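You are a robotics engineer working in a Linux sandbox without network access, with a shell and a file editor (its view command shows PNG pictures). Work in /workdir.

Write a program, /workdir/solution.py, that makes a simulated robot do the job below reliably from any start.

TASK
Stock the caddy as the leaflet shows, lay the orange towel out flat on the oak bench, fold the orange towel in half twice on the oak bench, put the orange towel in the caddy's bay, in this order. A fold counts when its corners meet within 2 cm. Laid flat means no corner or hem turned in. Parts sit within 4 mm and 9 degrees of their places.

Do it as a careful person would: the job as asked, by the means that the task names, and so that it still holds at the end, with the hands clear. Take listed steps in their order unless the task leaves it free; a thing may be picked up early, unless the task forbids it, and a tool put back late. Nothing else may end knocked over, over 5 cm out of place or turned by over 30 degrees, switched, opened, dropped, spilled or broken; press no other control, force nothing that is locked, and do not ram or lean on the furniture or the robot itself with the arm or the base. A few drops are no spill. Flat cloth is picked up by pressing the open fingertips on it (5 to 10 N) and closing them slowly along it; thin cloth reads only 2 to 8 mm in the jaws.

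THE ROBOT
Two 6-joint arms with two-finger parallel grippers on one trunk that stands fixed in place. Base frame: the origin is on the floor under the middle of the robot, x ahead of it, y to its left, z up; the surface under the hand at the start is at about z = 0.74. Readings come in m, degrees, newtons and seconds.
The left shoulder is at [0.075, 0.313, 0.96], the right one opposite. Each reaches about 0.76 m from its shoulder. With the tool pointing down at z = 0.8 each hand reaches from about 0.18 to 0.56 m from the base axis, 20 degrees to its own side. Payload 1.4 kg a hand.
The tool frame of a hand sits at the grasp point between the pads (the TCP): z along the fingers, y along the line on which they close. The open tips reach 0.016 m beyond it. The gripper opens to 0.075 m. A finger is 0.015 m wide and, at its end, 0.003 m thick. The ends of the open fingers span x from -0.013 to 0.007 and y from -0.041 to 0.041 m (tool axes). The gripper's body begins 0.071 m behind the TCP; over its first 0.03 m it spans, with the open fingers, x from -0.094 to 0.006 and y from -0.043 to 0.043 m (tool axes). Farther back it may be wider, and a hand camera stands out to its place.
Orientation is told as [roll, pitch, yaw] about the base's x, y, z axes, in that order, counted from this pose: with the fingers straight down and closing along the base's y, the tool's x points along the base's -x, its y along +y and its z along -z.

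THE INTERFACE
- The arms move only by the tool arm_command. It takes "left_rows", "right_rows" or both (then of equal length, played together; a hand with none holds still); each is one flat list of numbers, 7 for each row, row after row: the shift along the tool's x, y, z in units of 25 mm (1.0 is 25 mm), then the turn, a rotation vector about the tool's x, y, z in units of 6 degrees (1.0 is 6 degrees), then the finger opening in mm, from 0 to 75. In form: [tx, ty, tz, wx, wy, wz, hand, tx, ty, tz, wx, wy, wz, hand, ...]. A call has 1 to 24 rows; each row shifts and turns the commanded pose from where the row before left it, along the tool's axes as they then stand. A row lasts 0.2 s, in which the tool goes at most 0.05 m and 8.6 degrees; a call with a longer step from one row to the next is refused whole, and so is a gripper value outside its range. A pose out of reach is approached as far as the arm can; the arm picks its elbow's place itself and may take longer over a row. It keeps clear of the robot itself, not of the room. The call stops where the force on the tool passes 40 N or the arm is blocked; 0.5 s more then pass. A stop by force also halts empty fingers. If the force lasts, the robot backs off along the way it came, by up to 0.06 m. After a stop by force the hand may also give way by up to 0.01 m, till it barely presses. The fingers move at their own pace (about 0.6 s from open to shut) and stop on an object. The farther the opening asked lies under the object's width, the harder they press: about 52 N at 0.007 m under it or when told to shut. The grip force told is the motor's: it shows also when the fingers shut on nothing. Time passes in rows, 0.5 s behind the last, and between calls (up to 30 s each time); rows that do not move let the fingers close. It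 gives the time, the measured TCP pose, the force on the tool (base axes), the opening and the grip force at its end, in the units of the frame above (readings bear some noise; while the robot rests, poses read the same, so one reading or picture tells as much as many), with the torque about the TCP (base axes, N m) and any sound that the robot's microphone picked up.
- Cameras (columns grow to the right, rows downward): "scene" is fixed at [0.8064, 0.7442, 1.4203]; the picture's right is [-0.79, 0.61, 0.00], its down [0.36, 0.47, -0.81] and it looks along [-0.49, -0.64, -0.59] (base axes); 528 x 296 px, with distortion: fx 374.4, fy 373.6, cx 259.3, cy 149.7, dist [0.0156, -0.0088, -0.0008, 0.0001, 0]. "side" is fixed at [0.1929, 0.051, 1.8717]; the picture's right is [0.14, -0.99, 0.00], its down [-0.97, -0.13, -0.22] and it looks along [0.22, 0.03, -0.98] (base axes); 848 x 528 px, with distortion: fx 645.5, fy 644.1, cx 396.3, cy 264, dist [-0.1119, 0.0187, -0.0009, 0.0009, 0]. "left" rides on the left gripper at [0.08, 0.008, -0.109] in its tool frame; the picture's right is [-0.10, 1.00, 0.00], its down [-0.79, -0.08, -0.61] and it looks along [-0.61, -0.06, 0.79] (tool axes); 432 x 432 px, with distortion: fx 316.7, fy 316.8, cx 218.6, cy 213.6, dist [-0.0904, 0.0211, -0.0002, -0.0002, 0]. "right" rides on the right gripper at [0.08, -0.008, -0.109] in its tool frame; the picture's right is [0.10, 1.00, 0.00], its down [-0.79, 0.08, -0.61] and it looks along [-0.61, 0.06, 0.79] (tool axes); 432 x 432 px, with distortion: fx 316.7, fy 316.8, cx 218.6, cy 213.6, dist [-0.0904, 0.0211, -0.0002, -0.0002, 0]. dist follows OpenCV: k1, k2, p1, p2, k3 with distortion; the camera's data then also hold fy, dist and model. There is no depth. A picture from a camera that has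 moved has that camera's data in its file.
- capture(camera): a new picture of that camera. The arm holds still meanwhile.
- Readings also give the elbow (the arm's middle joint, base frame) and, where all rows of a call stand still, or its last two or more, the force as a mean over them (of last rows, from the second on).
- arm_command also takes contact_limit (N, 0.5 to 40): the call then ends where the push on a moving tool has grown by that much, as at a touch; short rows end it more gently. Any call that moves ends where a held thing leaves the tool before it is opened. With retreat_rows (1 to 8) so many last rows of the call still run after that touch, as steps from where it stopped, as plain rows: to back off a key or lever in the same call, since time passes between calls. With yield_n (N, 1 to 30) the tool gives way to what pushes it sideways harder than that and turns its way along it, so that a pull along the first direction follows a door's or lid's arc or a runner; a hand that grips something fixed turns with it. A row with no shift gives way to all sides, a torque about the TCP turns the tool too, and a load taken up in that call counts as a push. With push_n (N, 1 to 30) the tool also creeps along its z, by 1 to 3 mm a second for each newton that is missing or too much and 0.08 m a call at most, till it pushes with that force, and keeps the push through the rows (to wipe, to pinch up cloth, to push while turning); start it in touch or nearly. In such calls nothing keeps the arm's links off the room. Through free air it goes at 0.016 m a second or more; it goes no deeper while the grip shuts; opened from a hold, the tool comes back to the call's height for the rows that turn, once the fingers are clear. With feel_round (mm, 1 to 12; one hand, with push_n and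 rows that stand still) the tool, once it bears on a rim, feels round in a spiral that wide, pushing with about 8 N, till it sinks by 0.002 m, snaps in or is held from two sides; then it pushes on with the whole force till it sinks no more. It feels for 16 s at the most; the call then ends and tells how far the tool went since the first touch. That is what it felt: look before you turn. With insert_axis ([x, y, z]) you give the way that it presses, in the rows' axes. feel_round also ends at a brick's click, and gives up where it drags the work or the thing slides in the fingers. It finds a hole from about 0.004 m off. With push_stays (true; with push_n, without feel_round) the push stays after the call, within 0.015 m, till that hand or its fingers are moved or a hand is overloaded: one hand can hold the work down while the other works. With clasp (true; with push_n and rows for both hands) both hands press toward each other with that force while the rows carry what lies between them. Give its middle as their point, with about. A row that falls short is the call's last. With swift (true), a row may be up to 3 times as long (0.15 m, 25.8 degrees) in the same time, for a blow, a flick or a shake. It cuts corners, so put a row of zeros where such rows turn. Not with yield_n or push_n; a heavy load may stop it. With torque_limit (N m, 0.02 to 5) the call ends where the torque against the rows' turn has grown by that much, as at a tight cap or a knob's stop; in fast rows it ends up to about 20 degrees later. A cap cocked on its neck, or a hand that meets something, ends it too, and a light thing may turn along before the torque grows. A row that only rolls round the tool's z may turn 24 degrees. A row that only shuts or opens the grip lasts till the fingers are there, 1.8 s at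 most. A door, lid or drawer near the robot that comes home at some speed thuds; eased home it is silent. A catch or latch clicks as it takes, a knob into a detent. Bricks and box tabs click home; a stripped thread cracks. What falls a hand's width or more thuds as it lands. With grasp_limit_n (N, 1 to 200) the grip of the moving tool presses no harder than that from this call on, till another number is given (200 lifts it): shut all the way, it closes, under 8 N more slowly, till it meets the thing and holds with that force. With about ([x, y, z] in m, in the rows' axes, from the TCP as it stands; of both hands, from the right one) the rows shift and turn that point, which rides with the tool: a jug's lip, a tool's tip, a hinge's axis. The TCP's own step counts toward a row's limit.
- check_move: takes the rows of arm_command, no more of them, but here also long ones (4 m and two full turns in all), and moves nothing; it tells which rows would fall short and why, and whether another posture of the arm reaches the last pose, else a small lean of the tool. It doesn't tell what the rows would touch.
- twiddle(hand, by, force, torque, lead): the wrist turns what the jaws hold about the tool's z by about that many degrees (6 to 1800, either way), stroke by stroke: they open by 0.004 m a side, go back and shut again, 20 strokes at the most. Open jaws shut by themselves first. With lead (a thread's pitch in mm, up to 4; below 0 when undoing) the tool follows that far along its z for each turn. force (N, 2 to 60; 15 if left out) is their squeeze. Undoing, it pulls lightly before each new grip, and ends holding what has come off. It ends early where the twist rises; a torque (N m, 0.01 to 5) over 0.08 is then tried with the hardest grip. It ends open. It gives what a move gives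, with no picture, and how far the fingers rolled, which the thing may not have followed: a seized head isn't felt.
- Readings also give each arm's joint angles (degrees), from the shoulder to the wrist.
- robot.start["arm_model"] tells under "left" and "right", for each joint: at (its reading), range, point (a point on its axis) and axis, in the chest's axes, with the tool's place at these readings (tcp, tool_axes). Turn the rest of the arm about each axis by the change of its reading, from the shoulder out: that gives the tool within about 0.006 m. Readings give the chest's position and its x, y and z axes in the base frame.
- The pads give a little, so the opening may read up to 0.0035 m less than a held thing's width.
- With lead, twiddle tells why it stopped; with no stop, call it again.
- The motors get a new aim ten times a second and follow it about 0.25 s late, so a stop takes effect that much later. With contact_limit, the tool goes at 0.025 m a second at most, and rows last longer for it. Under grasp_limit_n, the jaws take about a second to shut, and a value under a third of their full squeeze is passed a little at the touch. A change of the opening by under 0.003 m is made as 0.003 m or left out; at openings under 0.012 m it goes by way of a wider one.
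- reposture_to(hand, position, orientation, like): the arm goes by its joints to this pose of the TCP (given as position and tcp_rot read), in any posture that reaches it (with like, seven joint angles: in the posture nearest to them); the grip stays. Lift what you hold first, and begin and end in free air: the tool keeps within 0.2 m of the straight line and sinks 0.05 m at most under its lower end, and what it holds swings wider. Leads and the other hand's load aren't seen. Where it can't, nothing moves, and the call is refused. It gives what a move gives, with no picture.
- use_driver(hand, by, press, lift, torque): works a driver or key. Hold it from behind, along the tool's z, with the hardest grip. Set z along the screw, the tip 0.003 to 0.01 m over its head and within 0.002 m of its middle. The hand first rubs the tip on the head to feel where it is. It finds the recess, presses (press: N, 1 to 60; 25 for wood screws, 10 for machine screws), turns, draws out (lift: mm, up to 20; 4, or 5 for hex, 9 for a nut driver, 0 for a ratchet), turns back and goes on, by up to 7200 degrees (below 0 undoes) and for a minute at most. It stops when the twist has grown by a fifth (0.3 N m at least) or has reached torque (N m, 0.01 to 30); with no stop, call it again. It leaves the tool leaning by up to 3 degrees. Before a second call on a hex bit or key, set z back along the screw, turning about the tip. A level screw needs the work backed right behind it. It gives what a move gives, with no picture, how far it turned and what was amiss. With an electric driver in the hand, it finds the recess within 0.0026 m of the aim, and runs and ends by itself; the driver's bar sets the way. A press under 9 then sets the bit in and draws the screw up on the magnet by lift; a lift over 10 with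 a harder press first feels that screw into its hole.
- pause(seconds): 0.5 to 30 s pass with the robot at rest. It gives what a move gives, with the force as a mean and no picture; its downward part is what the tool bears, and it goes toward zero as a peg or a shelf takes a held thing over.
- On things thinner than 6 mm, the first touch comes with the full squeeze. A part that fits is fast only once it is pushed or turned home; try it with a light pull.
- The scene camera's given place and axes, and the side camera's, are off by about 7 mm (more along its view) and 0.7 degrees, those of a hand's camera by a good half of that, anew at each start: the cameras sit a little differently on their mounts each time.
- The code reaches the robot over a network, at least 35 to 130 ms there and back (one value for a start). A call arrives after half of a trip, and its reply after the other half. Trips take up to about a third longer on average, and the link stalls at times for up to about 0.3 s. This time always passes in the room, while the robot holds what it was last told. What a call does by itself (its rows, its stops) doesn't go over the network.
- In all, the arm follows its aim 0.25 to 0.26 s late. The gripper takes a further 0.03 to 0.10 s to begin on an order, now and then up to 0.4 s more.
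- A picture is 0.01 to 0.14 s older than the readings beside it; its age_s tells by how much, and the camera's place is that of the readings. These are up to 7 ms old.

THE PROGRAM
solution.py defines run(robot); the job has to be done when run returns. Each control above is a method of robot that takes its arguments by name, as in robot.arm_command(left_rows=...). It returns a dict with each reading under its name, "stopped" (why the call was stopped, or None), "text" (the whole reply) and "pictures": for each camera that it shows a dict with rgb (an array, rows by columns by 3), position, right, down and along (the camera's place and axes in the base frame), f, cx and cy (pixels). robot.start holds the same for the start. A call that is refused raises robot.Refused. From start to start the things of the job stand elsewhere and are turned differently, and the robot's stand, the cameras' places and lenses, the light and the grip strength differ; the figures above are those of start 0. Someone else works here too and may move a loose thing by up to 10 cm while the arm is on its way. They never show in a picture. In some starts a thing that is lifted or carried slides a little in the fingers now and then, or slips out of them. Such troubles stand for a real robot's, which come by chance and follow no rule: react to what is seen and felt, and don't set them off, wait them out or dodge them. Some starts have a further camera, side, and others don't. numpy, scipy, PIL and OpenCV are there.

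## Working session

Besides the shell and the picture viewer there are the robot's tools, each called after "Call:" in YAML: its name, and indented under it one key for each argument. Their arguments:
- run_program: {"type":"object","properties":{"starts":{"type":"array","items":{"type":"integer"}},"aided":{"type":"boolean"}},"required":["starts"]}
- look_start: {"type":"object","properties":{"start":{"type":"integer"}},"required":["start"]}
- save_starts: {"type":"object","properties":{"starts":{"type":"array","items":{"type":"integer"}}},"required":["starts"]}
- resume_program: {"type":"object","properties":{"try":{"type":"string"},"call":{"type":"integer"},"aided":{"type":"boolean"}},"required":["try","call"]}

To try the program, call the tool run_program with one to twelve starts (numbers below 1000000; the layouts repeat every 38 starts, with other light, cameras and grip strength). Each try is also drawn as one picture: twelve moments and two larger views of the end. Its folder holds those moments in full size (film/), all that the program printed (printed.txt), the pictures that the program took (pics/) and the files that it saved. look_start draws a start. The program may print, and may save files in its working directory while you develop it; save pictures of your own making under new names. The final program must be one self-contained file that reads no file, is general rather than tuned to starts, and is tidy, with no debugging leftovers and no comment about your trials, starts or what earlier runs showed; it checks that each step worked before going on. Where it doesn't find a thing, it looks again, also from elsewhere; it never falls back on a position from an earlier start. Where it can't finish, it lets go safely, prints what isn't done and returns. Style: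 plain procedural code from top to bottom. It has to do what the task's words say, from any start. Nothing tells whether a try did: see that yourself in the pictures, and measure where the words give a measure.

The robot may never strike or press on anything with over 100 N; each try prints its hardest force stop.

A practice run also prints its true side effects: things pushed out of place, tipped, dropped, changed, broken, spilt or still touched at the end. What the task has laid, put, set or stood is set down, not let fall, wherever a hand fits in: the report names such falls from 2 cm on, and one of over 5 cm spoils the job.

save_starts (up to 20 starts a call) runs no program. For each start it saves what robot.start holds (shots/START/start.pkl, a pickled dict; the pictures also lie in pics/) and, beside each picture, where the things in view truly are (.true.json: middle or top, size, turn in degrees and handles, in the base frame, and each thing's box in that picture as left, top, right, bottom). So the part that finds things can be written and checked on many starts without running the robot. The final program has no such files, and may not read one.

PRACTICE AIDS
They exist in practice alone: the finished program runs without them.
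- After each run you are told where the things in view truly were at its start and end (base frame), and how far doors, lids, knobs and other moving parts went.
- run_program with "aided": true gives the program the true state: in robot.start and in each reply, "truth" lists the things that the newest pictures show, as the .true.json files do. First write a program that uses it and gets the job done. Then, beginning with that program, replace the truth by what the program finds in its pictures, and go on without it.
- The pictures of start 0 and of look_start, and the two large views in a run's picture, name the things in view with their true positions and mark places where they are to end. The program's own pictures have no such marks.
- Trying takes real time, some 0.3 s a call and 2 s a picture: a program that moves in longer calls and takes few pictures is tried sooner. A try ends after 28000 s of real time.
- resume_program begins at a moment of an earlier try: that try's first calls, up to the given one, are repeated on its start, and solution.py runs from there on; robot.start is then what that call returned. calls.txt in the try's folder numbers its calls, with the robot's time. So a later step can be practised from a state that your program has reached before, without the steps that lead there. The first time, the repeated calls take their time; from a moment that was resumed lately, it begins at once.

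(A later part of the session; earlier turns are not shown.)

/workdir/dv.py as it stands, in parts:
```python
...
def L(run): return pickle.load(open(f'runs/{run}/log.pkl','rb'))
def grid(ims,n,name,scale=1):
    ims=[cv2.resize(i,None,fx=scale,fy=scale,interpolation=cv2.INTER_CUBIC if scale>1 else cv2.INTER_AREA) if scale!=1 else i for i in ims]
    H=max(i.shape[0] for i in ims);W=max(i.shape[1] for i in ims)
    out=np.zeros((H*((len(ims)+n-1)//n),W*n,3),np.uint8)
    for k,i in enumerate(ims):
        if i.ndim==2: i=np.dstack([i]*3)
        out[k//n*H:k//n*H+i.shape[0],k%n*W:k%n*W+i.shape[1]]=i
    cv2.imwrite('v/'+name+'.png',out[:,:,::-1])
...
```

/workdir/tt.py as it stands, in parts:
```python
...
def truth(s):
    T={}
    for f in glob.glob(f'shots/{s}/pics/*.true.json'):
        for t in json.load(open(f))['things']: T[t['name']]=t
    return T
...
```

```bash
cd /workdir && cat src/see.py src/see2.py src/cal.py | cut -c1-220
```

```text
# ---------------------------------------------------------------- colours
# Pictures are balanced so that oak has one standard tint. Ranges: hue (OpenCV), saturation, value.

OAK_TINT = np.array([1.0, 0.79, 0.56])
COLOURS = {"blue": (100, 121, 90, 255, 35, 255), "red": (178.5, 7, 135, 255, 35, 255),
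           "yellow": (17, 33, 170, 255, 60, 255), "green": (40, 85, 90, 255, 30, 255),
           "purple": (123, 152, 75, 255, 30, 255), "pink": (156, 178.5, 85, 255, 55, 255),
           "teal": (50, 104, 14, 88, 55, 255), "white": (0, 180, 0, 54, 125, 255),
           "black": (0, 180, 0, 255, 0, 66), "orange": (7, 15, 168, 255, 45, 255),
           "oak": (12, 19, 95, 150, 90, 255), "beige": (13, 23, 58, 93, 70, 255), "paper": (0, 180, 0, 57, 100, 255)}


def oak_gains(pictures):
    """Channel gains that give the oak in these pictures the standard tint."""
    pixels = np.concatenate([p[:int(0.4 * len(p)):3, ::3].reshape(-1, 3) for p in pictures])
    hue, saturation, value = cv2.cvtColor(pixels[None], cv2.COLOR_RGB2HSV)[0].T
    oak = pixels[(hue >= 11) & (hue <= 22) & (saturation > 80) & (saturation < 165) & (value > 100) & (value < 250)].astype(float)
    if len(oak) < 200:
        return np.ones(3)
    return OAK_TINT / np.median(oak / oak[:, :1], axis=0)


def balance(view, gains):
    view["colour"] = cv2.GaussianBlur(view["rgb"].astype(np.float32), (0, 0), 0.6) * gains.astype(np.float32)
    view["hsv"] = cv2.cvtColor(view["colour"] / 255.0, cv2.COLOR_RGB2HSV) * np.float32([0.5, 255, 255])
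    view["masks"] = {}


def colour_mask(view, colour):
    if colour not in view["masks"]:
        h0, h1, s0, s1, v0, v1 = COLOURS[colour]
        hue, saturation, value = np.moveaxis(view["hsv"], -1, 0)
        tinted = (hue >= h0) & (hue <= h1) if h0 < h1 else (hue >= h0) | (hue <= h1)
        mask = tinted & (saturation >= s0) & (saturation <= s1) & (value >= v0) & (np.minimum(value, 255) <= v1)
        view["masks"][colour] = mask.astype(np.float32)
    return view["masks"][colour]


# ---------------------------------------------------------------- shapes of the things
# Each supply is a turned shape: rows of height, radius (mm) and the colour of the band that ends there.

PROFILES = {
}
HEIGHTS = {"yellow": 0.108, "white": 0.086, "red": 0.128, "blue": 0.128, "pink": 0.108, "purple": 0.084, "green": 0.056}
SEE_THROUGH_BELOW = {"blue": 0.036, "purple": 0.031, "green": 0.038}
# The caddy's rings: middle and mid radius in the caddy's own frame.
RINGS = {"blue": (-0.08903, 0.13433, 0.02159), "red": (-0.02562, 0.13414, 0.02349), "white": (0.03659, 0.1340, 0.01863),
         "yellow": (0.09148, 0.13382, 0.01566), "green": (-0.06487, 0.07756, 0.02861), "purple": (0.00948, 0.07754, 0.01694),
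         "pink": (0.06745, 0.07747, 0.01372)}
RING_WIDTH = 0.0047
CADDY_TOP, CADDY_FLOOR, TRAY_FLOOR = 0.768, 0.746, 0.744
CADDY_HALF, BAY_MIDDLE, BAY_HALF = np.array([0.12, 0.164]), np.array([0.0, -0.058, 0.0]), np.array([0.117, 0.1025])


def profile_of(name):
    rows = [(0, 0, None)] + PROFILES[name]
    return np.array([r[0] for r in rows]) / 1000.0, np.array([r[1] for r in rows]) / 1000.0, [r[2] for r in rows]


def radius_at(name, height):
    z, r, _ = profile_of(name)
    return np.interp(height, z[1:-1] + 1e-7 * np.arange(len(z) - 2), r[1:-1], left=0.0, right=0.0)


def hidden_by(thing, points, eye):
    """Which of the points a supply hides from the eye."""
    a, b = (points - thing["at"]) @ thing["axes"], (eye - thing["at"]) @ thing["axes"]
    toward = (b - a) / np.linalg.norm(b - a, axis=1, keepdims=True)
    nearest = ((np.array([0, 0, 0.06]) - a) * toward).sum(1)
    steps = np.maximum(nearest[:, None] + np.linspace(-0.07, 0.07, 48), 0.002)
    way = a[:, None] + toward[:, None] * steps[..., None]
    return (np.hypot(way[..., 0], way[..., 1]) < radius_at(thing["name"], way[..., 2]) - 0.0004).any(1)


def supply_edges(thing, eye):
    """Edges of a supply as seen from the eye: points, tangents and inward ways in its own frame, and colours."""
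    z, r, colours = profile_of(thing["name"])
    eye_own = (eye - thing["at"]) @ thing["axes"]
    away, facing = math.hypot(eye_own[0], eye_own[1]) + 1e-9, math.atan2(eye_own[1], eye_own[0])
    rise, spread = np.diff(z), np.diff(r)
    parts = []

    def add(height, radius, angle, band, along_band, sign):
        out = np.column_stack([np.cos(facing + angle), np.sin(facing + angle), 0 * angle])
        slope = (out * spread[band] + UP * rise[band]) / math.hypot(spread[band], rise[band])
        round_way = np.cross(UP, out)
        parts.append((out * np.reshape(radius, (-1, 1)) + UP * np.reshape(height, (-1, 1)), slope if along_band else round_way,
                      -out if along_band else sign * slope, np.full(len(angle), colours[band + 1])))

    def front(band, angle):
        return rise[band] * (away * np.cos(angle) - r[band]) - spread[band] * (eye_own[2] - z[band]) > 0

    for band in range(len(rise)):
        if colours[band + 1] and rise[band] > 0.003:
            c = (r[band] + spread[band] * (eye_own[2] - z[band]) / rise[band]) / away
            if abs(c) < 0.95:
                share = np.arange(0.002, rise[band] - 0.001, 0.003) / rise[band]
                for side in (-1, 1):
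                    add(z[band] + share * rise[band], r[band] + share * spread[band], 0 * share + side * math.acos(c), band, True, 0)
    for node in range(1, len(z) - 1):
        angle = np.linspace(-math.pi, math.pi, max(6, int(2 * math.pi * r[node] / 0.003)), endpoint=False)
        below, above = front(node - 1, angle), front(node, angle)
        convex = spread[node - 1] * rise[node] > spread[node] * rise[node - 1]
        for band, sign, seen, other_seen, other in ((node - 1, -1, below, above, node), (node, 1, above, below, node - 1)):
            if colours[band + 1]:
                differs = colours[band + 1] != colours[other + 1] and (colours[band + 1] not in ("white", "black") or not colours[other + 1])
                chosen = angle[seen & ((~other_seen & convex) | (other_seen & differs))]
                if len(chosen):
                    add(0 * chosen + z[node], 0 * chosen + r[node], chosen, band, False, sign)
    edges = [np.concatenate(column) for column in zip(*parts)]
    shown = ~hidden_by(thing, thing["at"] + edges[0] @ thing["axes"].T, eye)
    return [column[shown] for column in edges]


def ring_edges():
    parts = []
    for colour, (x, y, radius) in RINGS.items():
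        angle = np.linspace(0, 2 * math.pi, 24, endpoint=False)
        out = np.column_stack([np.cos(angle), np.sin(angle), 0 * angle])
        for side in (-1, 1):
            parts.append((np.array([x, y, 0]) + out * (radius + side * RING_WIDTH / 2), np.cross(UP, out), -side * out, np.full(24, colour)))
    return [np.concatenate(column) for column in zip(*parts)]


def measure_edges(view, thing, reach, others=()):
    """Looks for the thing's edges within reach pixels of where they should be.
    Gives the points found (own frame), for each the plane through the camera in which it was seen, and the share found."""
    own, tangent, inward, colours = ring_edges() if thing["name"] == "caddy" else supply_edges(thing, view["t"])
    points = thing["at"] + own @ thing["axes"].T
    pixels = project(view, points)
    shown = (sample(view["clear"], pixels) > 0.99) & (points[:, 2] >= thing.get("sunk to", 0.0))
    for other in others:
        if other["name"] != thing["name"] and other["name"] in PROFILES and shown.any():
            shown[shown] = ~hidden_by(other, points[shown], view["t"])
    if shown.sum() < 4:
        return own[:0], own[:0], 0.0
    own, points, pixels, colours = own[shown], points[shown], pixels[shown], colours[shown]
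    along = project(view, points + 1e-4 * tangent[shown] @ thing["axes"].T) - pixels
    along /= np.linalg.norm(along, axis=1, keepdims=True) + 1e-12
    normal = along[:, ::-1] * [1, -1]
    normal *= np.where(((project(view, points + 1e-4 * inward[shown] @ thing["axes"].T) - pixels) * normal).sum(1) > 0, -1, 1)[:, None]
    steps = np.arange(-reach - 2.5, reach + 2.51, 0.5)
    lines = pixels[:, None] + normal[:, None] * steps[:, None]
    inside = np.zeros(lines.shape[:2], np.float32)
    for colour in set(colours):
        inside[colours == colour] = sample(colour_mask(view, colour), lines[colours == colour])
    drop = ndimage.correlate1d(inside, np.array([1, 1, 1, 1, 0, -1, -1, -1, -1]) / 4.0, axis=1, mode="nearest")[:, 5:-5]
    best = np.argmax(drop - 0.25 * np.abs(steps[5:-5]) / reach, axis=1)
    found = drop[np.arange(len(best)), best] > 0.55
    nearby = steps[5:-5][best][:, None] + np.arange(-2.0, 2.01, 0.5)
    across = sample(view["colour"], pixels[:, None] + normal[:, None] * nearby[..., None])
    found &= np.linalg.norm(across[:, 0] - across[:, -1], axis=1) > 16
    change = (np.diff(across, axis=1) ** 2).sum(2) + 1e-6
    offset = (change * (nearby[:, 1:] - 0.25)).sum(1) / change.sum(1)
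    spot = pixels + normal * offset[:, None]
    found &= sample(view["clear"], spot) > 0.99
    if not found.any():
        return own[:0], own[:0], 0.0
    planes = np.cross(rays(view, (spot - along)[found]), rays(view, (spot + along)[found])) @ view["R"]
    counted = found | (own[:, 2] >= SEE_THROUGH_BELOW.get(thing["name"], -1.0))
    return own[found], planes / np.linalg.norm(planes, axis=1, keepdims=True), float((found & (np.abs(offset) < 1.6))[counted].mean())


def edge_errors(view, thing, own, planes):
    """Errors in pixels, and how they change as the thing shifts and turns about its foot."""
    arm = own @ thing["axes"].T
    sight = thing["at"] + arm - view["t"]
    slope = planes @ view["R"].T * (view["K"][0, 0] / np.linalg.norm(sight, axis=1))[:, None]
    return (slope * sight).sum(1), np.hstack([slope, np.cross(arm, slope)])


def fit_thing(view, thing, freedom, others=(), reaches=(10, 5, 3, 2.5)):
    """Moves the thing till its edges match the picture. Each row of freedom is a likely shift and turn."""
    thing, moved = dict(thing), np.zeros(len(freedom))
    for reach in reaches:
        own, planes, _ = measure_edges(view, thing, reach, others)
        if len(own) < 8:
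            return None
        for _ in range(4):
            errors, slopes = edge_errors(view, thing, own, planes)
            weights = 1.0 / (1.0 + (errors / (0.3 * reach)) ** 2)
            J = slopes @ freedom.T
            step = -np.linalg.solve(J.T @ (J * weights[:, None]) + np.eye(len(freedom)), J.T @ (weights * errors) + moved)
            moved += step
            change = step @ freedom
            thing["at"], thing["axes"] = thing["at"] + change[:3], rot(change[3:]) @ thing["axes"]
    own, planes, thing["match"] = measure_edges(view, thing, 2.5, others)
    good = np.abs(edge_errors(view, thing, own, planes)[0]) < 1.6
    thing["edges"] = own[good], planes[good]
    thing["whole"] = good.sum() / len(ring_edges()[0] if thing["name"] == "caddy" else supply_edges(thing, view["t"])[0])
    return thing if good.sum() >= 8 else None


def freedom(shift, rise, tip, turn):
    """Rows for fit_thing: level shift and rise in m, tipping and turning in degrees."""
    sizes = np.array([shift, shift, rise, math.radians(tip), math.radians(tip), math.radians(turn)])
    return np.diag(sizes)[sizes > 0]


def blobs(view, colour, least):
    count, labels, stats, middles = cv2.connectedComponentsWithStats((colour_mask(view, colour) * view["clear"] > 0.5).astype(np.uint8))
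    order = sorted(range(1, count), key=lambda k: -stats[k, 4])
    return [(middles[k], labels == k) for k in order[:5] if stats[k, 4] >= least]


def fill_of(view, thing):
    """Share of the supply's coloured skin, turned to the camera, that shows its colour."""
    z, r, colours = profile_of(thing["name"])
    eye = (view["t"] - thing["at"]) @ thing["axes"]
    angle = math.atan2(eye[1], eye[0]) + np.array([-0.7, -0.25, 0.25, 0.7])
    out = np.column_stack([np.cos(angle), np.sin(angle), 0 * angle])
    hits = []
    for band in range(1, len(z) - 1):
        length = math.hypot(z[band + 1] - z[band], r[band + 1] - r[band])
        if colours[band + 1] and length > 0.004 and z[band + 1] > SEE_THROUGH_BELOW.get(thing["name"], 0.0) + 0.002:
            share = (np.arange(0.002, length - 0.001, 0.004) / length)[:, None, None]
            own = (out * (r[band] + share * (r[band + 1] - r[band])) + UP * (z[band] + share * (z[band + 1] - z[band]))).reshape(-1, 3)
            points = thing["at"] + own @ thing["axes"].T
            pixels = project(view, points)
            shown = (sample(view["clear"], pixels) > 0.99) & ~hidden_by(thing, points, view["t"]) & (points[:, 2] >= thing.get("sunk to", 0.0))
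            hits.append(sample(colour_mask(view, colours[band + 1]), pixels)[shown])
    hits = np.concatenate(hits)
    return float(hits.mean()) if len(hits) >= 8 else 0.0


def find_standing(view, name, level, others=(), slack=1.0):
    """The supply, standing on the level, wherever the picture shows it; slack is the view's tilt error in degrees."""
    colour = "teal" if name == "white" else name
    z, r, colours = profile_of(name)
    heights = np.array([h for h in np.arange(0.012, z[-1] + 0.003, 0.008) if colours[min(np.searchsorted(z, h), len(z) - 1)] == colour])
    guesses = []
    for middle, _ in blobs(view, colour, 12):
        for height in heights:
            spot = on_level(view, middle, level + height)[0]
            for back in (0.0, 0.7 * r.max()):
                foot = spot + back * unit((spot - view["t"]) * [1, 1, 0])
                guess = {"name": name, "at": np.array([foot[0], foot[1], level]), "axes": np.eye(3)}
                if np.linalg.norm(foot - view["t"]) < 0.7:
                    guesses.append((fill_of(view, guess), len(guesses), guess))
    best = None
    for fill, _, guess in sorted(guesses, reverse=True)[:3]:
        thing = fit_thing(view, guess, freedom(0.03, 0.002 * slack, slack, 0), others) if fill > 0.3 else None
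        if thing and thing["match"] > 0.45 and thing["whole"] > (0.25 if name in SEE_THROUGH_BELOW else 0.35) and fill_of(view, thing) > 0.6:
            if best is None or thing["whole"] > best["whole"]:
                best = thing
    return best


def find_caddy(view, others=(), slack=1.0):
    """The caddy, from the rings that the picture shows."""
    seen = []
    for colour, (x, y, radius) in RINGS.items():
        for _, mask in blobs(view, colour, 25):
            spots = on_level(view, np.argwhere(mask)[::2, ::-1], CADDY_TOP)[:, :2]
            circle = np.linalg.lstsq(np.column_stack([2 * spots, np.ones(len(spots))]), (spots ** 2).sum(1), rcond=None)[0]
            radii = np.linalg.norm(spots - circle[:2], axis=1)
            if abs(radii.mean() / radius - 1) < 0.25 and radii.std() < 0.2 * radius:
                seen.append((complex(x, y), complex(*circle[:2])))
    best, most = None, 2
    for a, b in seen:
        for c, d in seen:
            if abs(c - a) > 0.01 and abs(abs((d - b) / (c - a)) - 1) < 0.2:
                agree = np.array([(e, f) for e, f in seen if abs(b + (e - a) * (d - b) / (c - a) - f) < 0.012])
                if len(agree) > most:
                    best, most = agree, len(agree)
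    if best is None:
        return None
    middle = best.mean(0)
    turn = np.angle(((best[:, 1] - middle[1]) * np.conj(best[:, 0] - middle[0])).sum())
    at = middle[1] - middle[0] * np.exp(1j * turn)
    guess = {"name": "caddy", "at": np.array([at.real, at.imag, CADDY_TOP]), "axes": rot(UP * turn)}
    caddy = fit_thing(view, guess, freedom(0.03, 0.004 * slack, slack, 10), others, (8, 5, 3, 2.5, 2))
    return caddy if caddy and caddy["match"] > 0.4 and len(caddy["edges"][0]) >= 50 else None


# ---------------------------------------------------------------- calibration
# The readings come from the motors. Each arm has nineteen unknowns, fitted to all that the cameras saw:
# six joint offsets and a twist of the hand (degrees), shifts of the hand and of the whole arm (mm),
# and the turn (degrees) and shift (mm) of its camera on the mount.

UNKNOWN_SIZES = np.array([0.11, 0.11, 0.08, 2.9, 1.8, 2.4, 0.9, 0.6, 0.5, 0.9, 0.7, 0.9, 0.7, 0.3, 0.3, 0.3, 2.5, 2.6, 4.2])
UNKNOWNS = len(UNKNOWN_SIZES)
USUAL_POSTURE = np.array([0.0, 25.0, 80.0, 75.0, 90.0, 0.0])
VIEW_NOISE = np.array([0.0008] * 3 + [math.radians(0.12)] * 3)
FINGERTIP = np.array([0.0063, 0.0397, 0.016])
state = {}


@functools.lru_cache(8)
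def base_error(hand, pitch, swing, roll):
    """The shift and tilt of the whole arm by which the readings are about right in the usual posture, despite the wrist's offsets."""
    usual = pose_for(hand, USUAL_POSTURE + [0, 0, 0, pitch, swing, roll])[0] - pose_for(hand, USUAL_POSTURE)[0]
    return np.array([0.0035, 0.00135 * swing, -0.0013]) - usual, rot(np.radians([0.044 * pitch * np.sign(ARM_BASE[hand][1]), -0.86, 0]))


def true_pose(hand, q, unknowns=None):
    """Where the tool truly is at these joint readings."""
    u = state["unknowns"][hand] if unknowns is None else unknowns
    upper, fore, wrist = np.sin(np.radians([q[1], q[1] + q[2] - FOREARM_BEND, q[1] + q[2] + q[3]]))
    sag = [0.0032 * q[0] - 0.226 * u[4] + 0.031 * u[5], 0.93 + 0.29 * upper - 0.4 * fore, 0.5 * fore - 0.375, 0.4 + 0.55 * wrist, 0.0071 * (90 - q[4]), 0]
    p, R = pose_for(hand, q + sag + u[:6])
    R = R @ rot(UP * math.radians(u[6]))
    shift, tilt = base_error(hand, *u[3:6])
    p = p + shift + (R @ (u[7:10] + [-0.8, 0, -1.24]) + u[10:13] - 1.6 * heading(q[0])) / 1000.0
    return ARM_BASE[hand] + tilt @ (p - ARM_BASE[hand]), tilt @ R


def read_joints(hand, p, R):
    """The joint readings at which the tool truly stands at p, R."""
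    aim, axes = p, R
    for _ in range(4):
        q = joints_for(hand, aim, axes)
        (got, got_axes), (plain, plain_axes) = true_pose(hand, q), pose_for(hand, q)
        aim, axes = p + plain - got, plain_axes @ got_axes.T @ R
    return joints_for(hand, aim, axes)


def mount_of(hand, unknowns=None):
    u = state["unknowns"][hand] if unknowns is None else unknowns
    place, axes = state["mount"][hand]
    return place + axes @ u[16:] / 1000.0, axes @ rot(np.radians(u[13:16]))


def camera_pose(hand, q, unknowns=None):
    p, R = true_pose(hand, q, unknowns)
    place, axes = mount_of(hand, unknowns)
    return p + R @ place, R @ axes


def finger_points(opening):
    """Corners of the two fingers and of the bar behind them, in tool axes."""
    blade = np.array([[0.008, 0, 0.016], [0.008, 0.003, 0.016], [-0.008, 0, 0.016], [-0.014, 0, 0.011], [-0.09, 0, -0.04],
                      [-0.09, 0.012, -0.045], [-0.044, 0.028, -0.042], [0.002, 0.009, -0.042], [0.002, 0, -0.042], [-0.09, 0.02, -0.07], [-0.02, 0.028, -0.07]])
    bar = np.array([[x, y, z] for x in (-0.09, -0.016) for y in (-0.06, 0.06) for z in (-0.05, -0.075)])
    return [(blade + [0, opening / 2, 0]) * [1, side, 1] for side in (-1, 1)] + [bar]


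def place_view(view):
    """Gives a hand camera's view its true place, and marks what the gripper leaves clear."""
    hand = view["hand"]
    view["t"], view["R"] = camera_pose(hand, view["joints"])
    view["tool"] = true_pose(hand, view["joints"])
    clear = np.zeros(view["rgb"].shape[:2], np.uint8)
    clear[3:-3, 3:-3] = 1
    for part in finger_points(view["opening"]):
        pixels = project(view, view["tool"][0] + part @ view["tool"][1].T)
        hull = cv2.convexHull(pixels[pixels[:, 0] > -9000].astype(np.int32))
        cv2.fillConvexPoly(clear, hull, 0)
        cv2.polylines(clear, [hull], True, 0, 5 if hand in state["tips"] else 30)
    view["clear"] = clear.astype(np.float32)


def hand_view(hand, picture, opening):
    view = view_of(picture)
    place, axes = state["mount"][hand]
    R = view["R"] @ axes.T
    view.update(hand=hand, joints=joints_for(hand, view["t"] - R @ place, R), opening=opening)
    balance(view, state["gains"][hand])
    place_view(view)
    return view


def find_fingertips(views):
    """Rays to the two open fingertips, in camera axes. The fingers are what stays dark in all the views."""
    hand = views[0]["hand"]
    bright = np.max([v["colour"].max(2) / np.percentile(v["colour"].max(2), 93) for v in views], axis=0)
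    camera = dict(views[0], t=state["mount"][hand][0], R=state["mount"][hand][1])
    tips = []
    for side in (-1, 1):
        u, v = np.round(project(camera, FINGERTIP * [1, side, 1])).astype(int)
        window = cv2.resize(bright[v - 36:v + 50, u - 40:u + 40], None, fx=4, fy=4, interpolation=cv2.INTER_CUBIC)
        level = (np.percentile(window[-40:], 15) + np.median(window[:80])) / 2
        labels = ndimage.label(window < level)[0]
        bottom = labels[-1][labels[-1] > 0]
        if not len(bottom):
            return None
        rows, columns = np.nonzero(labels == np.bincount(bottom).argmax())
        near = rows < rows.min() + 12
        if rows.min() == 0 or not 12 < np.ptp(columns[near]) < 48:
            return None
        tips.append([u - 40 + (columns[near].mean() + 0.5) / 4 - 0.5, v - 36 + rows.min() / 4 - 0.5])
    found = rays(camera, tips)
    span = np.linalg.norm(FINGERTIP - camera["t"]) * (found[1] - found[0])
    return found @ camera["R"] if abs(math.degrees(math.atan2(span @ camera["R"][:, 1], span @ camera["R"][:, 0]) - math.atan2(camera["R"][1, 1], camera["R"][1, 0]))) < 2.0 else None


def arm_constraints(hand, unknowns):
    """Errors, in units of their likely size, of what is known of an arm apart from the views."""
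    errors = [unknowns / UNKNOWN_SIZES]
    if hand in state["tips"]:
        place, axes = mount_of(hand, unknowns)
        for side, ray in zip((-1, 1), state["tips"][hand]):
            errors.append(np.cross(ray, (FINGERTIP * [1, side, 1] - place) @ axes) / 0.0002)
    for q, point, level in state["touches"][hand]:
        p, R = true_pose(hand, q, unknowns)
        errors.append([((p + R @ point)[2] - level) / 0.002])
    return np.concatenate(errors)


def calibrate(rounds=4):
    """Fits both arms' unknowns, and the places of the things, to all the sightings kept."""
    sightings = state["sightings"]
    things = list({id(s["thing"]): s["thing"] for s in sightings}.values())
    views = list({id(s["view"]): s["view"] for s in sightings}.values())
    column = {id(x): 2 * UNKNOWNS + 3 * k for k, x in enumerate(things)}
    column.update({id(x): 2 * UNKNOWNS + 3 * len(things) + 6 * k for k, x in enumerate(views)})
    size = 2 * UNKNOWNS + 3 * len(things) + 6 * len(views)
    wobble = {id(v): np.zeros(6) for v in views}
    for count in range(rounds):
        H, g = 1e-3 * np.eye(size), np.zeros(size)

        def add(columns, J, errors):
            H[np.ix_(columns, columns)] += J.T @ J
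            g[columns] += J.T @ errors

        own_columns = {"left": np.arange(UNKNOWNS), "right": UNKNOWNS + np.arange(UNKNOWNS)}
        for hand, unknowns in state["unknowns"].items():
            errors = arm_constraints(hand, unknowns)
            add(own_columns[hand], np.column_stack([(arm_constraints(hand, unknowns + 0.01 * e) - errors) / 0.01 for e in np.eye(UNKNOWNS)]), errors)
        for view in views:
            hand, unknowns = view["hand"], state["unknowns"][view["hand"]]
            t, R = camera_pose(hand, view["joints"])
            nudged = [camera_pose(hand, view["joints"], unknowns + 0.01 * e) for e in np.eye(UNKNOWNS)]
            chain = np.column_stack([np.concatenate([t2 - t, rotvec(R2 @ R.T)]) / 0.01 for t2, R2 in nudged])
            off = wobble[id(view)] * VIEW_NOISE
            camera = {"K": view["K"], "t": t + off[:3], "R": rot(off[3:]) @ R}
            view_columns = column[id(view)] + np.arange(6)
            trust = 1.0 / math.sqrt(1 + (wobble[id(view)] ** 2).sum() / 12)
            add(view_columns, trust * np.eye(6), trust * wobble[id(view)])
            for sighting in (s for s in sightings if s["view"] is view):
                thing = sighting["thing"]
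                errors, slopes = edge_errors(camera, thing, *sighting["edges"])
                by_camera = -np.hstack([slopes[:, :3], slopes[:, 3:] + np.cross(thing["at"] - camera["t"], slopes[:, :3])])
                by_thing = slopes[:, [0, 1, 5]] * [0.001, 0.001, 0.01 * (thing["name"] == "caddy")]
                weight = math.sqrt(min(1.0, (60 if thing["name"] == "caddy" else 12) / len(errors))) / 0.7
                if count >= rounds - 2:
                    weight /= math.sqrt(1 + (errors ** 2).mean() / 1.5)
                add(np.concatenate([own_columns[hand], view_columns, column[id(thing)] + np.arange(3)]),
                    weight * np.hstack([by_camera @ chain, by_camera * VIEW_NOISE, by_thing]), weight * errors)
                sighting["error"] = float(np.sqrt((errors ** 2).mean()))
        step = -np.linalg.solve(H, g)
        for hand in OTHER:
            state["unknowns"][hand] = state["unknowns"][hand] + step[own_columns[hand]]
        for view in views:
            wobble[id(view)] += step[column[id(view)]:][:6]
        for thing in things:
            x, y, turn = step[column[id(thing)]:][:3]
            thing["at"], thing["axes"] = thing["at"] + [0.001 * x, 0.001 * y, 0], rot(UP * 0.01 * turn) @ thing["axes"]
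```

```bash
cd /workdir && cat dv.py lib2.py tt.py | cut -c1-200; cat src/bench.py | cut -c1-200; ls runs | tail -30
```

```text
import pickle,cv2,numpy as np,glob
def L(run): return pickle.load(open(f'runs/{run}/log.pkl','rb'))
def grid(ims,n,name,scale=1):
    ims=[cv2.resize(i,None,fx=scale,fy=scale,interpolation=cv2.INTER_CUBIC if scale>1 else cv2.INTER_AREA) if scale!=1 else i for i in ims]
    H=max(i.shape[0] for i in ims);W=max(i.shape[1] for i in ims)
    out=np.zeros((H*((len(ims)+n-1)//n),W*n,3),np.uint8)
    for k,i in enumerate(ims):
        if i.ndim==2: i=np.dstack([i]*3)
        out[k//n*H:k//n*H+i.shape[0],k%n*W:k%n*W+i.shape[1]]=i
    cv2.imwrite('v/'+name+'.png',out[:,:,::-1])
def pic(e): return cv2.imdecode(e['png'],1)
import pickle
src=''.join(open(f).read() for f in ('src/kin.py','src/cam.py','src/see.py','prof.py','src/see2.py','src/cal.py','src/bench.py','src/move.py','src/survey.py','src/stock.py'))
import os
if os.path.exists('src/towel.py'): src+=open('src/towel.py').read()
open('/tmp/all.py','w').write(src)
exec(compile(src,'/tmp/all.py','exec'))
from dv import *
NM=dict(blue='blue screen spray',red='red air blower',white='white swab tube',yellow='yellow key brush',green='green gel tub',purple='purple lube bottle',pink='pink keycap puller',caddy='grey cleaning
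np.set_printoptions(suppress=True,linewidth=200,legacy='1.25')
def log(*a): pass
def truth_of(t): return ''
def load(run):
    D=L(run); state.clear(); state.update(D['state']); return D['log']
def vw(e):
    v=dict(e,rgb=pic(e)); balance(v,state['gains'][e['hand']]); state['unknowns']=dict(e['unknowns']); state['things']=dict(e['things']); place_view(v); return v
def tr(e,n): return next((t for t in e['truth'] or [] if t['name']==NM[n]),None)
def draw(v,things,z=2):
    im=cv2.resize(np.clip(v['colour']*(0.6+0.4*v['clear'][...,None]),0,255).astype(np.uint8),None,fx=z,fy=z,interpolation=cv2.INTER_CUBIC)
    for t in things:
        own=(ring_edges() if t['name']=='caddy' else supply_edges(t,v['t']))[0]
        for o,c in ((own,(255,0,255)),(t.get('edges',[own[:0]])[0],(0,255,0))):
            for q in project(v,t['at']+o@t['axes'].T): cv2.circle(im,(int((q[0]+.5)*z*4-2),int((q[1]+.5)*z*4-2)),3,c,-1,cv2.LINE_AA,2)
    return im
import json,glob,numpy as np
def truth(s):
    T={}
    for f in glob.glob(f'shots/{s}/pics/*.true.json'):
        for t in json.load(open(f))['things']: T[t['name']]=t
    return T
if __name__=='__main__':
  names=set()
  for s in range(40):
    T=truth(s); names|=set(T)
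    c=T['grey cleaning caddy'];t=T['beige supplies tray'];w=T['orange towel'];b=T['oak bench'];y=T['yellow key brush']
    print(s,'cad',c['centre'][:2],c['yaw'],'tray',t['centre'][:2],t['yaw'],'yel',y['centre'],'tow',w['centre'][:2],w['lies_open'],'bench',b['top'],'leaf',T.get('caddy leaflet',{}).get('centre'),len(T)
  print(names)


# ---------------------------------------------------------------- the bench, the tray and the leaflet

CELL = 0.004
MAP_X, MAP_Y = np.arange(0.12, 0.92, CELL), np.arange(-0.68, 0.68, CELL)
MAP_POINTS = np.stack(np.broadcast_arrays(MAP_X[:, None], MAP_Y[None, :], BENCH_Z), -1)
TRAY_HALF, TRAY_TOP = np.array([0.135, 0.08]), 0.753
LEAFLET_HALF, LEAFLET_TOP, LEAFLET_SLOPE = 0.21, 0.265, math.radians(63)


def share_of(views, colour, points):
    """For each point the share of views that show this colour there, and the number of views that show the point."""
    hits, seen = 0.0, 0.0
    for view in views:
        pixels = project(view, points)
        clear = sample(view["clear"], pixels) > 0.99
        hits, seen = hits + clear * sample(colour_mask(view, colour), pixels), seen + clear
    return hits / np.maximum(seen, 1), seen


def map_value(grid, points):
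    return sample(grid.astype(np.float32), (np.asarray(points)[..., 1::-1] - [MAP_Y[0], MAP_X[0]]) / CELL)


def best_place(views, marks, xs, ys, yaws):
    """The level place and yaw at which marks, rows of (colour, own points, weight), best show their colours."""
    steps = np.array([xs[1] - xs[0], ys[1] - ys[0], yaws[1] - yaws[0]])
    for _ in range(3):
        places = np.stack(np.meshgrid(xs, ys, yaws, indexing="ij"), -1).reshape(-1, 3)
        turn = np.exp(1j * np.radians(places[:, 2:]))
        score = 0.0
        for colour, own, weight in marks:
            flat = (places[:, :1] + 1j * places[:, 1:2]) + turn * (own[:, 0] + 1j * own[:, 1])
            share, seen = share_of(views, colour, np.stack(np.broadcast_arrays(flat.real, flat.imag, BENCH_Z + own[:, 2]), -1))
            score = score + weight * np.where(seen > 0, share, 0.3).mean(1)
        best = places[np.argmax(score)]
        steps = steps / 2.5
        xs, ys, yaws = (best[k] + steps[k] * np.arange(-3, 4) for k in range(3))
    return {"at": np.array([best[0], best[1], BENCH_Z]), "axes": rot(UP * math.radians(best[2])), "score": float(score.max())}


def rim_points(half, z):
    along = np.linspace(-0.9, 0.9, 7)
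    return np.array([[s * half[0], a * half[1], z] for s in (-1, 1) for a in along[1::2]] + [[a * half[0], s * half[1], z] for s in (-1, 1) for a in along])


def find_tray(views, near):
    marks = [("beige", rim_points(TRAY_HALF - 0.014, 0.004), 0.6), ("beige", rim_points(TRAY_HALF - 0.03, 0.004), 0.4),
             ("beige", rim_points(TRAY_HALF + 0.008, 0.008), -0.6), ("oak", rim_points(TRAY_HALF - 0.003, 0.011), -0.5)]
    span = np.arange(-0.12, 0.121, 0.02)
    tray = best_place(views, marks, near[0] + span, near[1] + span, np.arange(-90, 90, 10.0))
    return tray if tray["score"] > 0.25 else None


def find_leaflet(views):
    """The leaning leaflet, by the middle of its foot edge; its own x points behind it."""
    def face(up, across):
        return np.array([[u * math.cos(LEAFLET_SLOPE), a, u * math.sin(LEAFLET_SLOPE)] for u in up for a in across])

    width = np.linspace(-0.2, 0.2, 11)
    before = np.array([[x, a, 0] for x in (-0.006, -0.025) for a in width])
    marks = [("paper", face((0.006, 0.025), width), 1.0), ("paper", before, -1.0),
             ("paper", face((0.01, 0.04, 0.08), (-0.203, 0.203)), 0.4), ("paper", face((0.005, 0.02), (-0.22, 0.22)), -0.4), ("oak", before, 0.5)]
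    leaflet = best_place(views, marks, np.arange(0.44, 0.84, 0.02), np.arange(-0.4, 0.41, 0.04), np.arange(-30, 31, 6.0))
    return leaflet if leaflet["score"] > 0.7 else None


def find_front_edge(views):
    """The x at which the bench begins."""
    oak, seen = share_of(views, "oak", MAP_POINTS[:, np.abs(MAP_Y) < 0.35])
    rows = np.where(seen > 0, (oak > 0.3) - 0.45, 0.0).mean(1)
    rows[(seen > 0).mean(1) < 0.15] = -0.01
    gains = [rows[k:k + 6].sum() - rows[max(0, k - 6):k].sum() for k in range(len(MAP_X) // 3)]
    return float(MAP_X[np.argmax(gains)])
007_start12
007_start18
007_start2
007_start27
007_start3
007_start35
007_start37
007_start4
007_start6
007_start8
007_start9
008_start0
008_start2
009_start10
009_start4
010_start0
011_start0
011_start1
012_start1
012_start10
012_start11
012_start2
012_start3
012_start35
012_start4
012_start5
012_start6
012_start7
012_start8
012_start9
```

View /workdir/start0/pics/000_side.png

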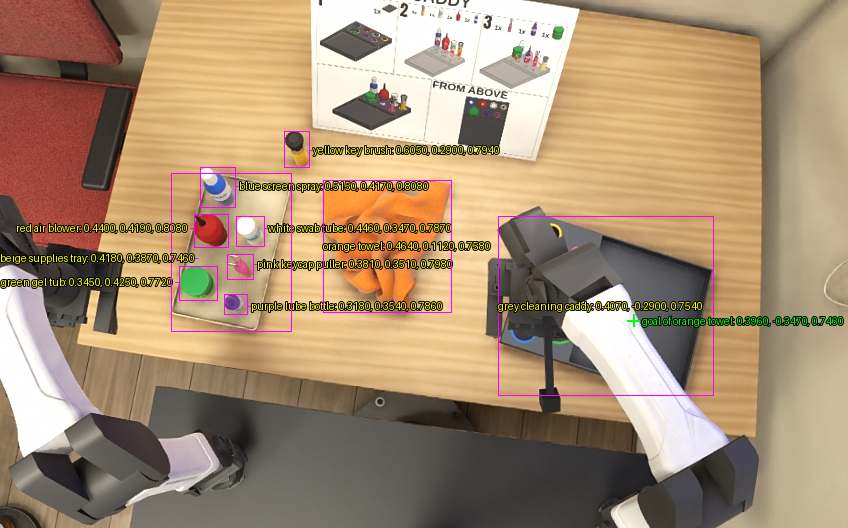

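```bash
cd /workdir && python -c "
import tt,json
for s in (0,2,6): print(tt.truth(s)['orange towel'])
from dv import *
ims=[]
for s in (1,2,3,4,6,8):
    D=L('007_start%d'%s)
    es=[e for e in D if e['tag']=='towel']
    print(s,[e['cam'] for e in es])
    e=es[0]; ims.append(e['pic']['rgb'] if 'rgb' in e['pic'] else None)
grid(ims,3,'a',1.15)
" | cut -c1-900
```

```text
{'name': 'orange towel', 'centre': [0.464, 0.112, 0.758], 'corners': [[0.55, 0.24, 0.744], [0.382, 0.156, 0.771], [0.353, 0.051, 0.75], [0.591, 0.013, 0.75]], 'top_z': 0.795, 'own_corners': [[0.428, 0.151, 0.743], [0.353, 0.051, 0.75], [0.599, 0.05, 0.743], [0.55, 0.24, 0.744]], 'lies_open': 0.38, 'box': [-10, 186, 65, 290]}
{'name': 'orange towel', 'centre': [0.391, 0.036, 0.758], 'corners': [[0.327, 0.101, 0.748], [0.29, -0.037, 0.755], [0.511, -0.055, 0.743], [0.448, 0.17, 0.744]], 'top_z': 0.8, 'own_corners': [[0.355, 0.076, 0.743], [0.303, -0.049, 0.748], [0.511, -0.017, 0.743], [0.448, 0.17, 0.744]], 'lies_open': 0.39, 'box': [56, 52, 260, 224]}
{'name': 'orange towel', 'centre': [0.414, 0.112, 0.758], 'corners': [[0.5, 0.24, 0.744], [0.332, 0.156, 0.771], [0.303, 0.051, 0.75], [0.541, 0.013, 0.75]], 'top_z': 0.795, 'own_corners': [[0.378, 0.151, 0.743], [0.303, 0.051, 0.75], [0.549, 0.05, 0.743], [0.5, 0.24, 0.744]], 'lies_open': 0.38, 'box': [-10, 204, 74, 305]}
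1 ['right', 'left']
2 ['right', 'left']
3 ['right', 'left']
4 ['right', 'left']
6 ['right', 'left']
8 ['right', 'left']
```

View /workdir/v/a.png

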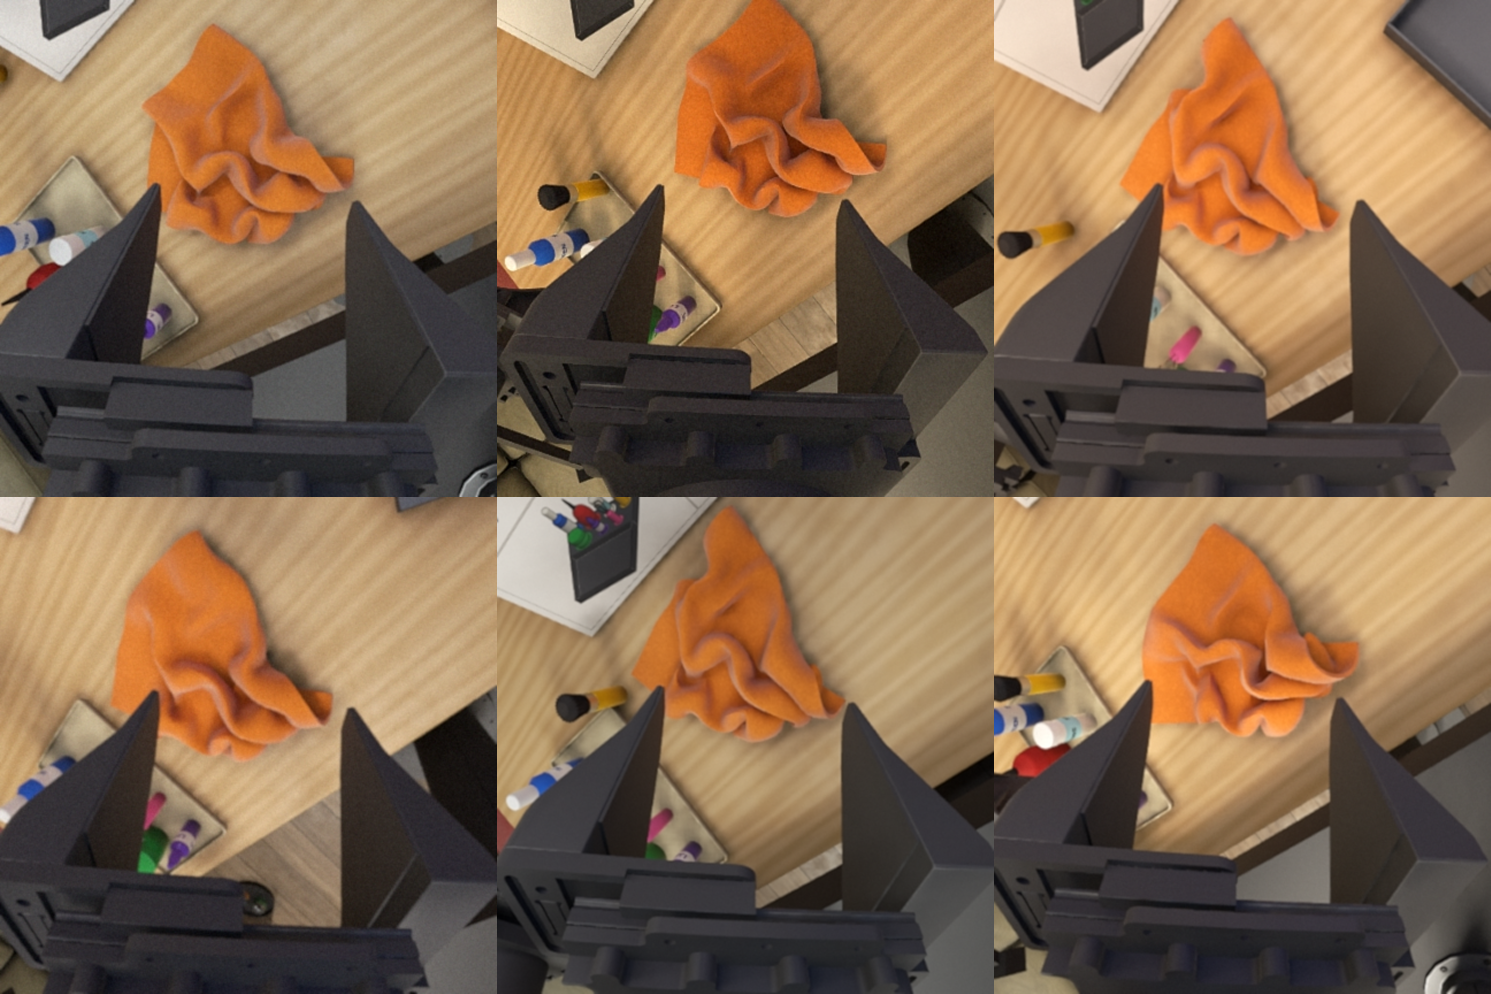

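```bash
cd /workdir && python -c "
import tt,numpy as np
np.set_printoptions(suppress=True,linewidth=200)
seen={}
for s in range(38):
    T=tt.truth(s); w=T['orange towel']; c=np.array(w['centre']); o=np.array(w['own_corners'])-[c[0],c[1],0.74]
    key=tuple(np.round(o[2:].ravel()*200).astype(int))
    seen.setdefault(key,[o,[]])[1].append(s)
for k,(o,ss) in seen.items(): print(ss,(o*1000).round().astype(int).tolist())
"
```

```text
[0, 3, 5, 6, 10, 11, 17, 22, 23, 28] [[-36, 39, 3], [-111, -61, 10], [135, -62, 3], [86, 128, 4]]
[1] [[-46, 26, 3], [-58, -106, 8], [133, -14, 3], [22, 138, 4]]
[2] [[-36, 40, 3], [-88, -85, 8], [120, -53, 3], [57, 134, 4]]
[4] [[-38, 43, 3], [-93, -82, 7], [107, -44, 3], [79, 139, 5]]
[7, 24] [[-32, 47, 3], [-92, -81, 8], [119, -57, 3], [58, 138, 3]]
[8] [[-48, 26, 3], [-62, -106, 13], [128, -25, 3], [18, 156, 4]]
[9] [[-33, 42, 3], [-95, -80, 8], [120, -67, 3], [74, 144, 4]]
[12] [[-42, 36, 3], [-63, -105, 7], [127, -42, 3], [73, 147, 20]]
[13] [[-40, 38, 3], [-75, -96, 8], [126, -35, 3], [44, 147, 4]]
[14] [[-31, 43, 3], [-95, -79, 8], [117, -55, 3], [57, 138, 3]]
[15] [[-38, 39, 3], [-76, -99, 7], [125, -46, 3], [65, 147, 4]]
[16] [[-22, 46, 3], [-108, -53, 11], [93, -90, 3], [107, 96, 4]]
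[18] [[-40, 43, 3], [-86, -91, 3], [118, -35, 3], [74, 157, 5]]
[19] [[-33, 35, 3], [-101, -61, 8], [104, -76, 3], [63, 120, 3]]
[20, 21] [[-32, 43, 3], [-96, -78, 8], [115, -58, 3], [69, 137, 4]]
[25] [[-30, 45, 3], [-97, -75, 10], [110, -67, 3], [81, 139, 3]]
[26] [[-35, 45, 3], [-86, -88, 4], [105, -39, 3], [63, 135, 5]]
[27] [[-36, 43, 3], [-90, -86, 8], [118, -52, 3], [54, 144, 4]]
[29] [[-41, 36, 3], [-79, -93, 7], [129, -38, 3], [39, 145, 3]]
[30] [[-36, 41, 3], [-88, -87, 7], [108, -34, 3], [43, 129, 21]]
[31] [[-42, 35, 3], [-75, -96, 8], [122, -26, 3], [43, 147, 3]]
[32] [[-33, 48, 3], [-93, -80, 8], [119, -59, 3], [61, 139, 4]]
[33] [[-36, 43, 3], [-86, -89, 10], [119, -53, 3], [65, 140, 24]]
[34] [[-29, 44, 3], [-105, -62, 7], [103, -77, 3], [93, 126, 4]]
[35] [[-33, 47, 3], [-96, -80, 8], [116, -56, 3], [78, 128, 5]]
[36] [[-29, 46, 3], [-92, -77, 8], [115, -62, 3], [61, 135, 3]]
[37] [[-32, 44, 3], [-90, -85, 3], [118, -56, 3], [59, 137, 3]]
```

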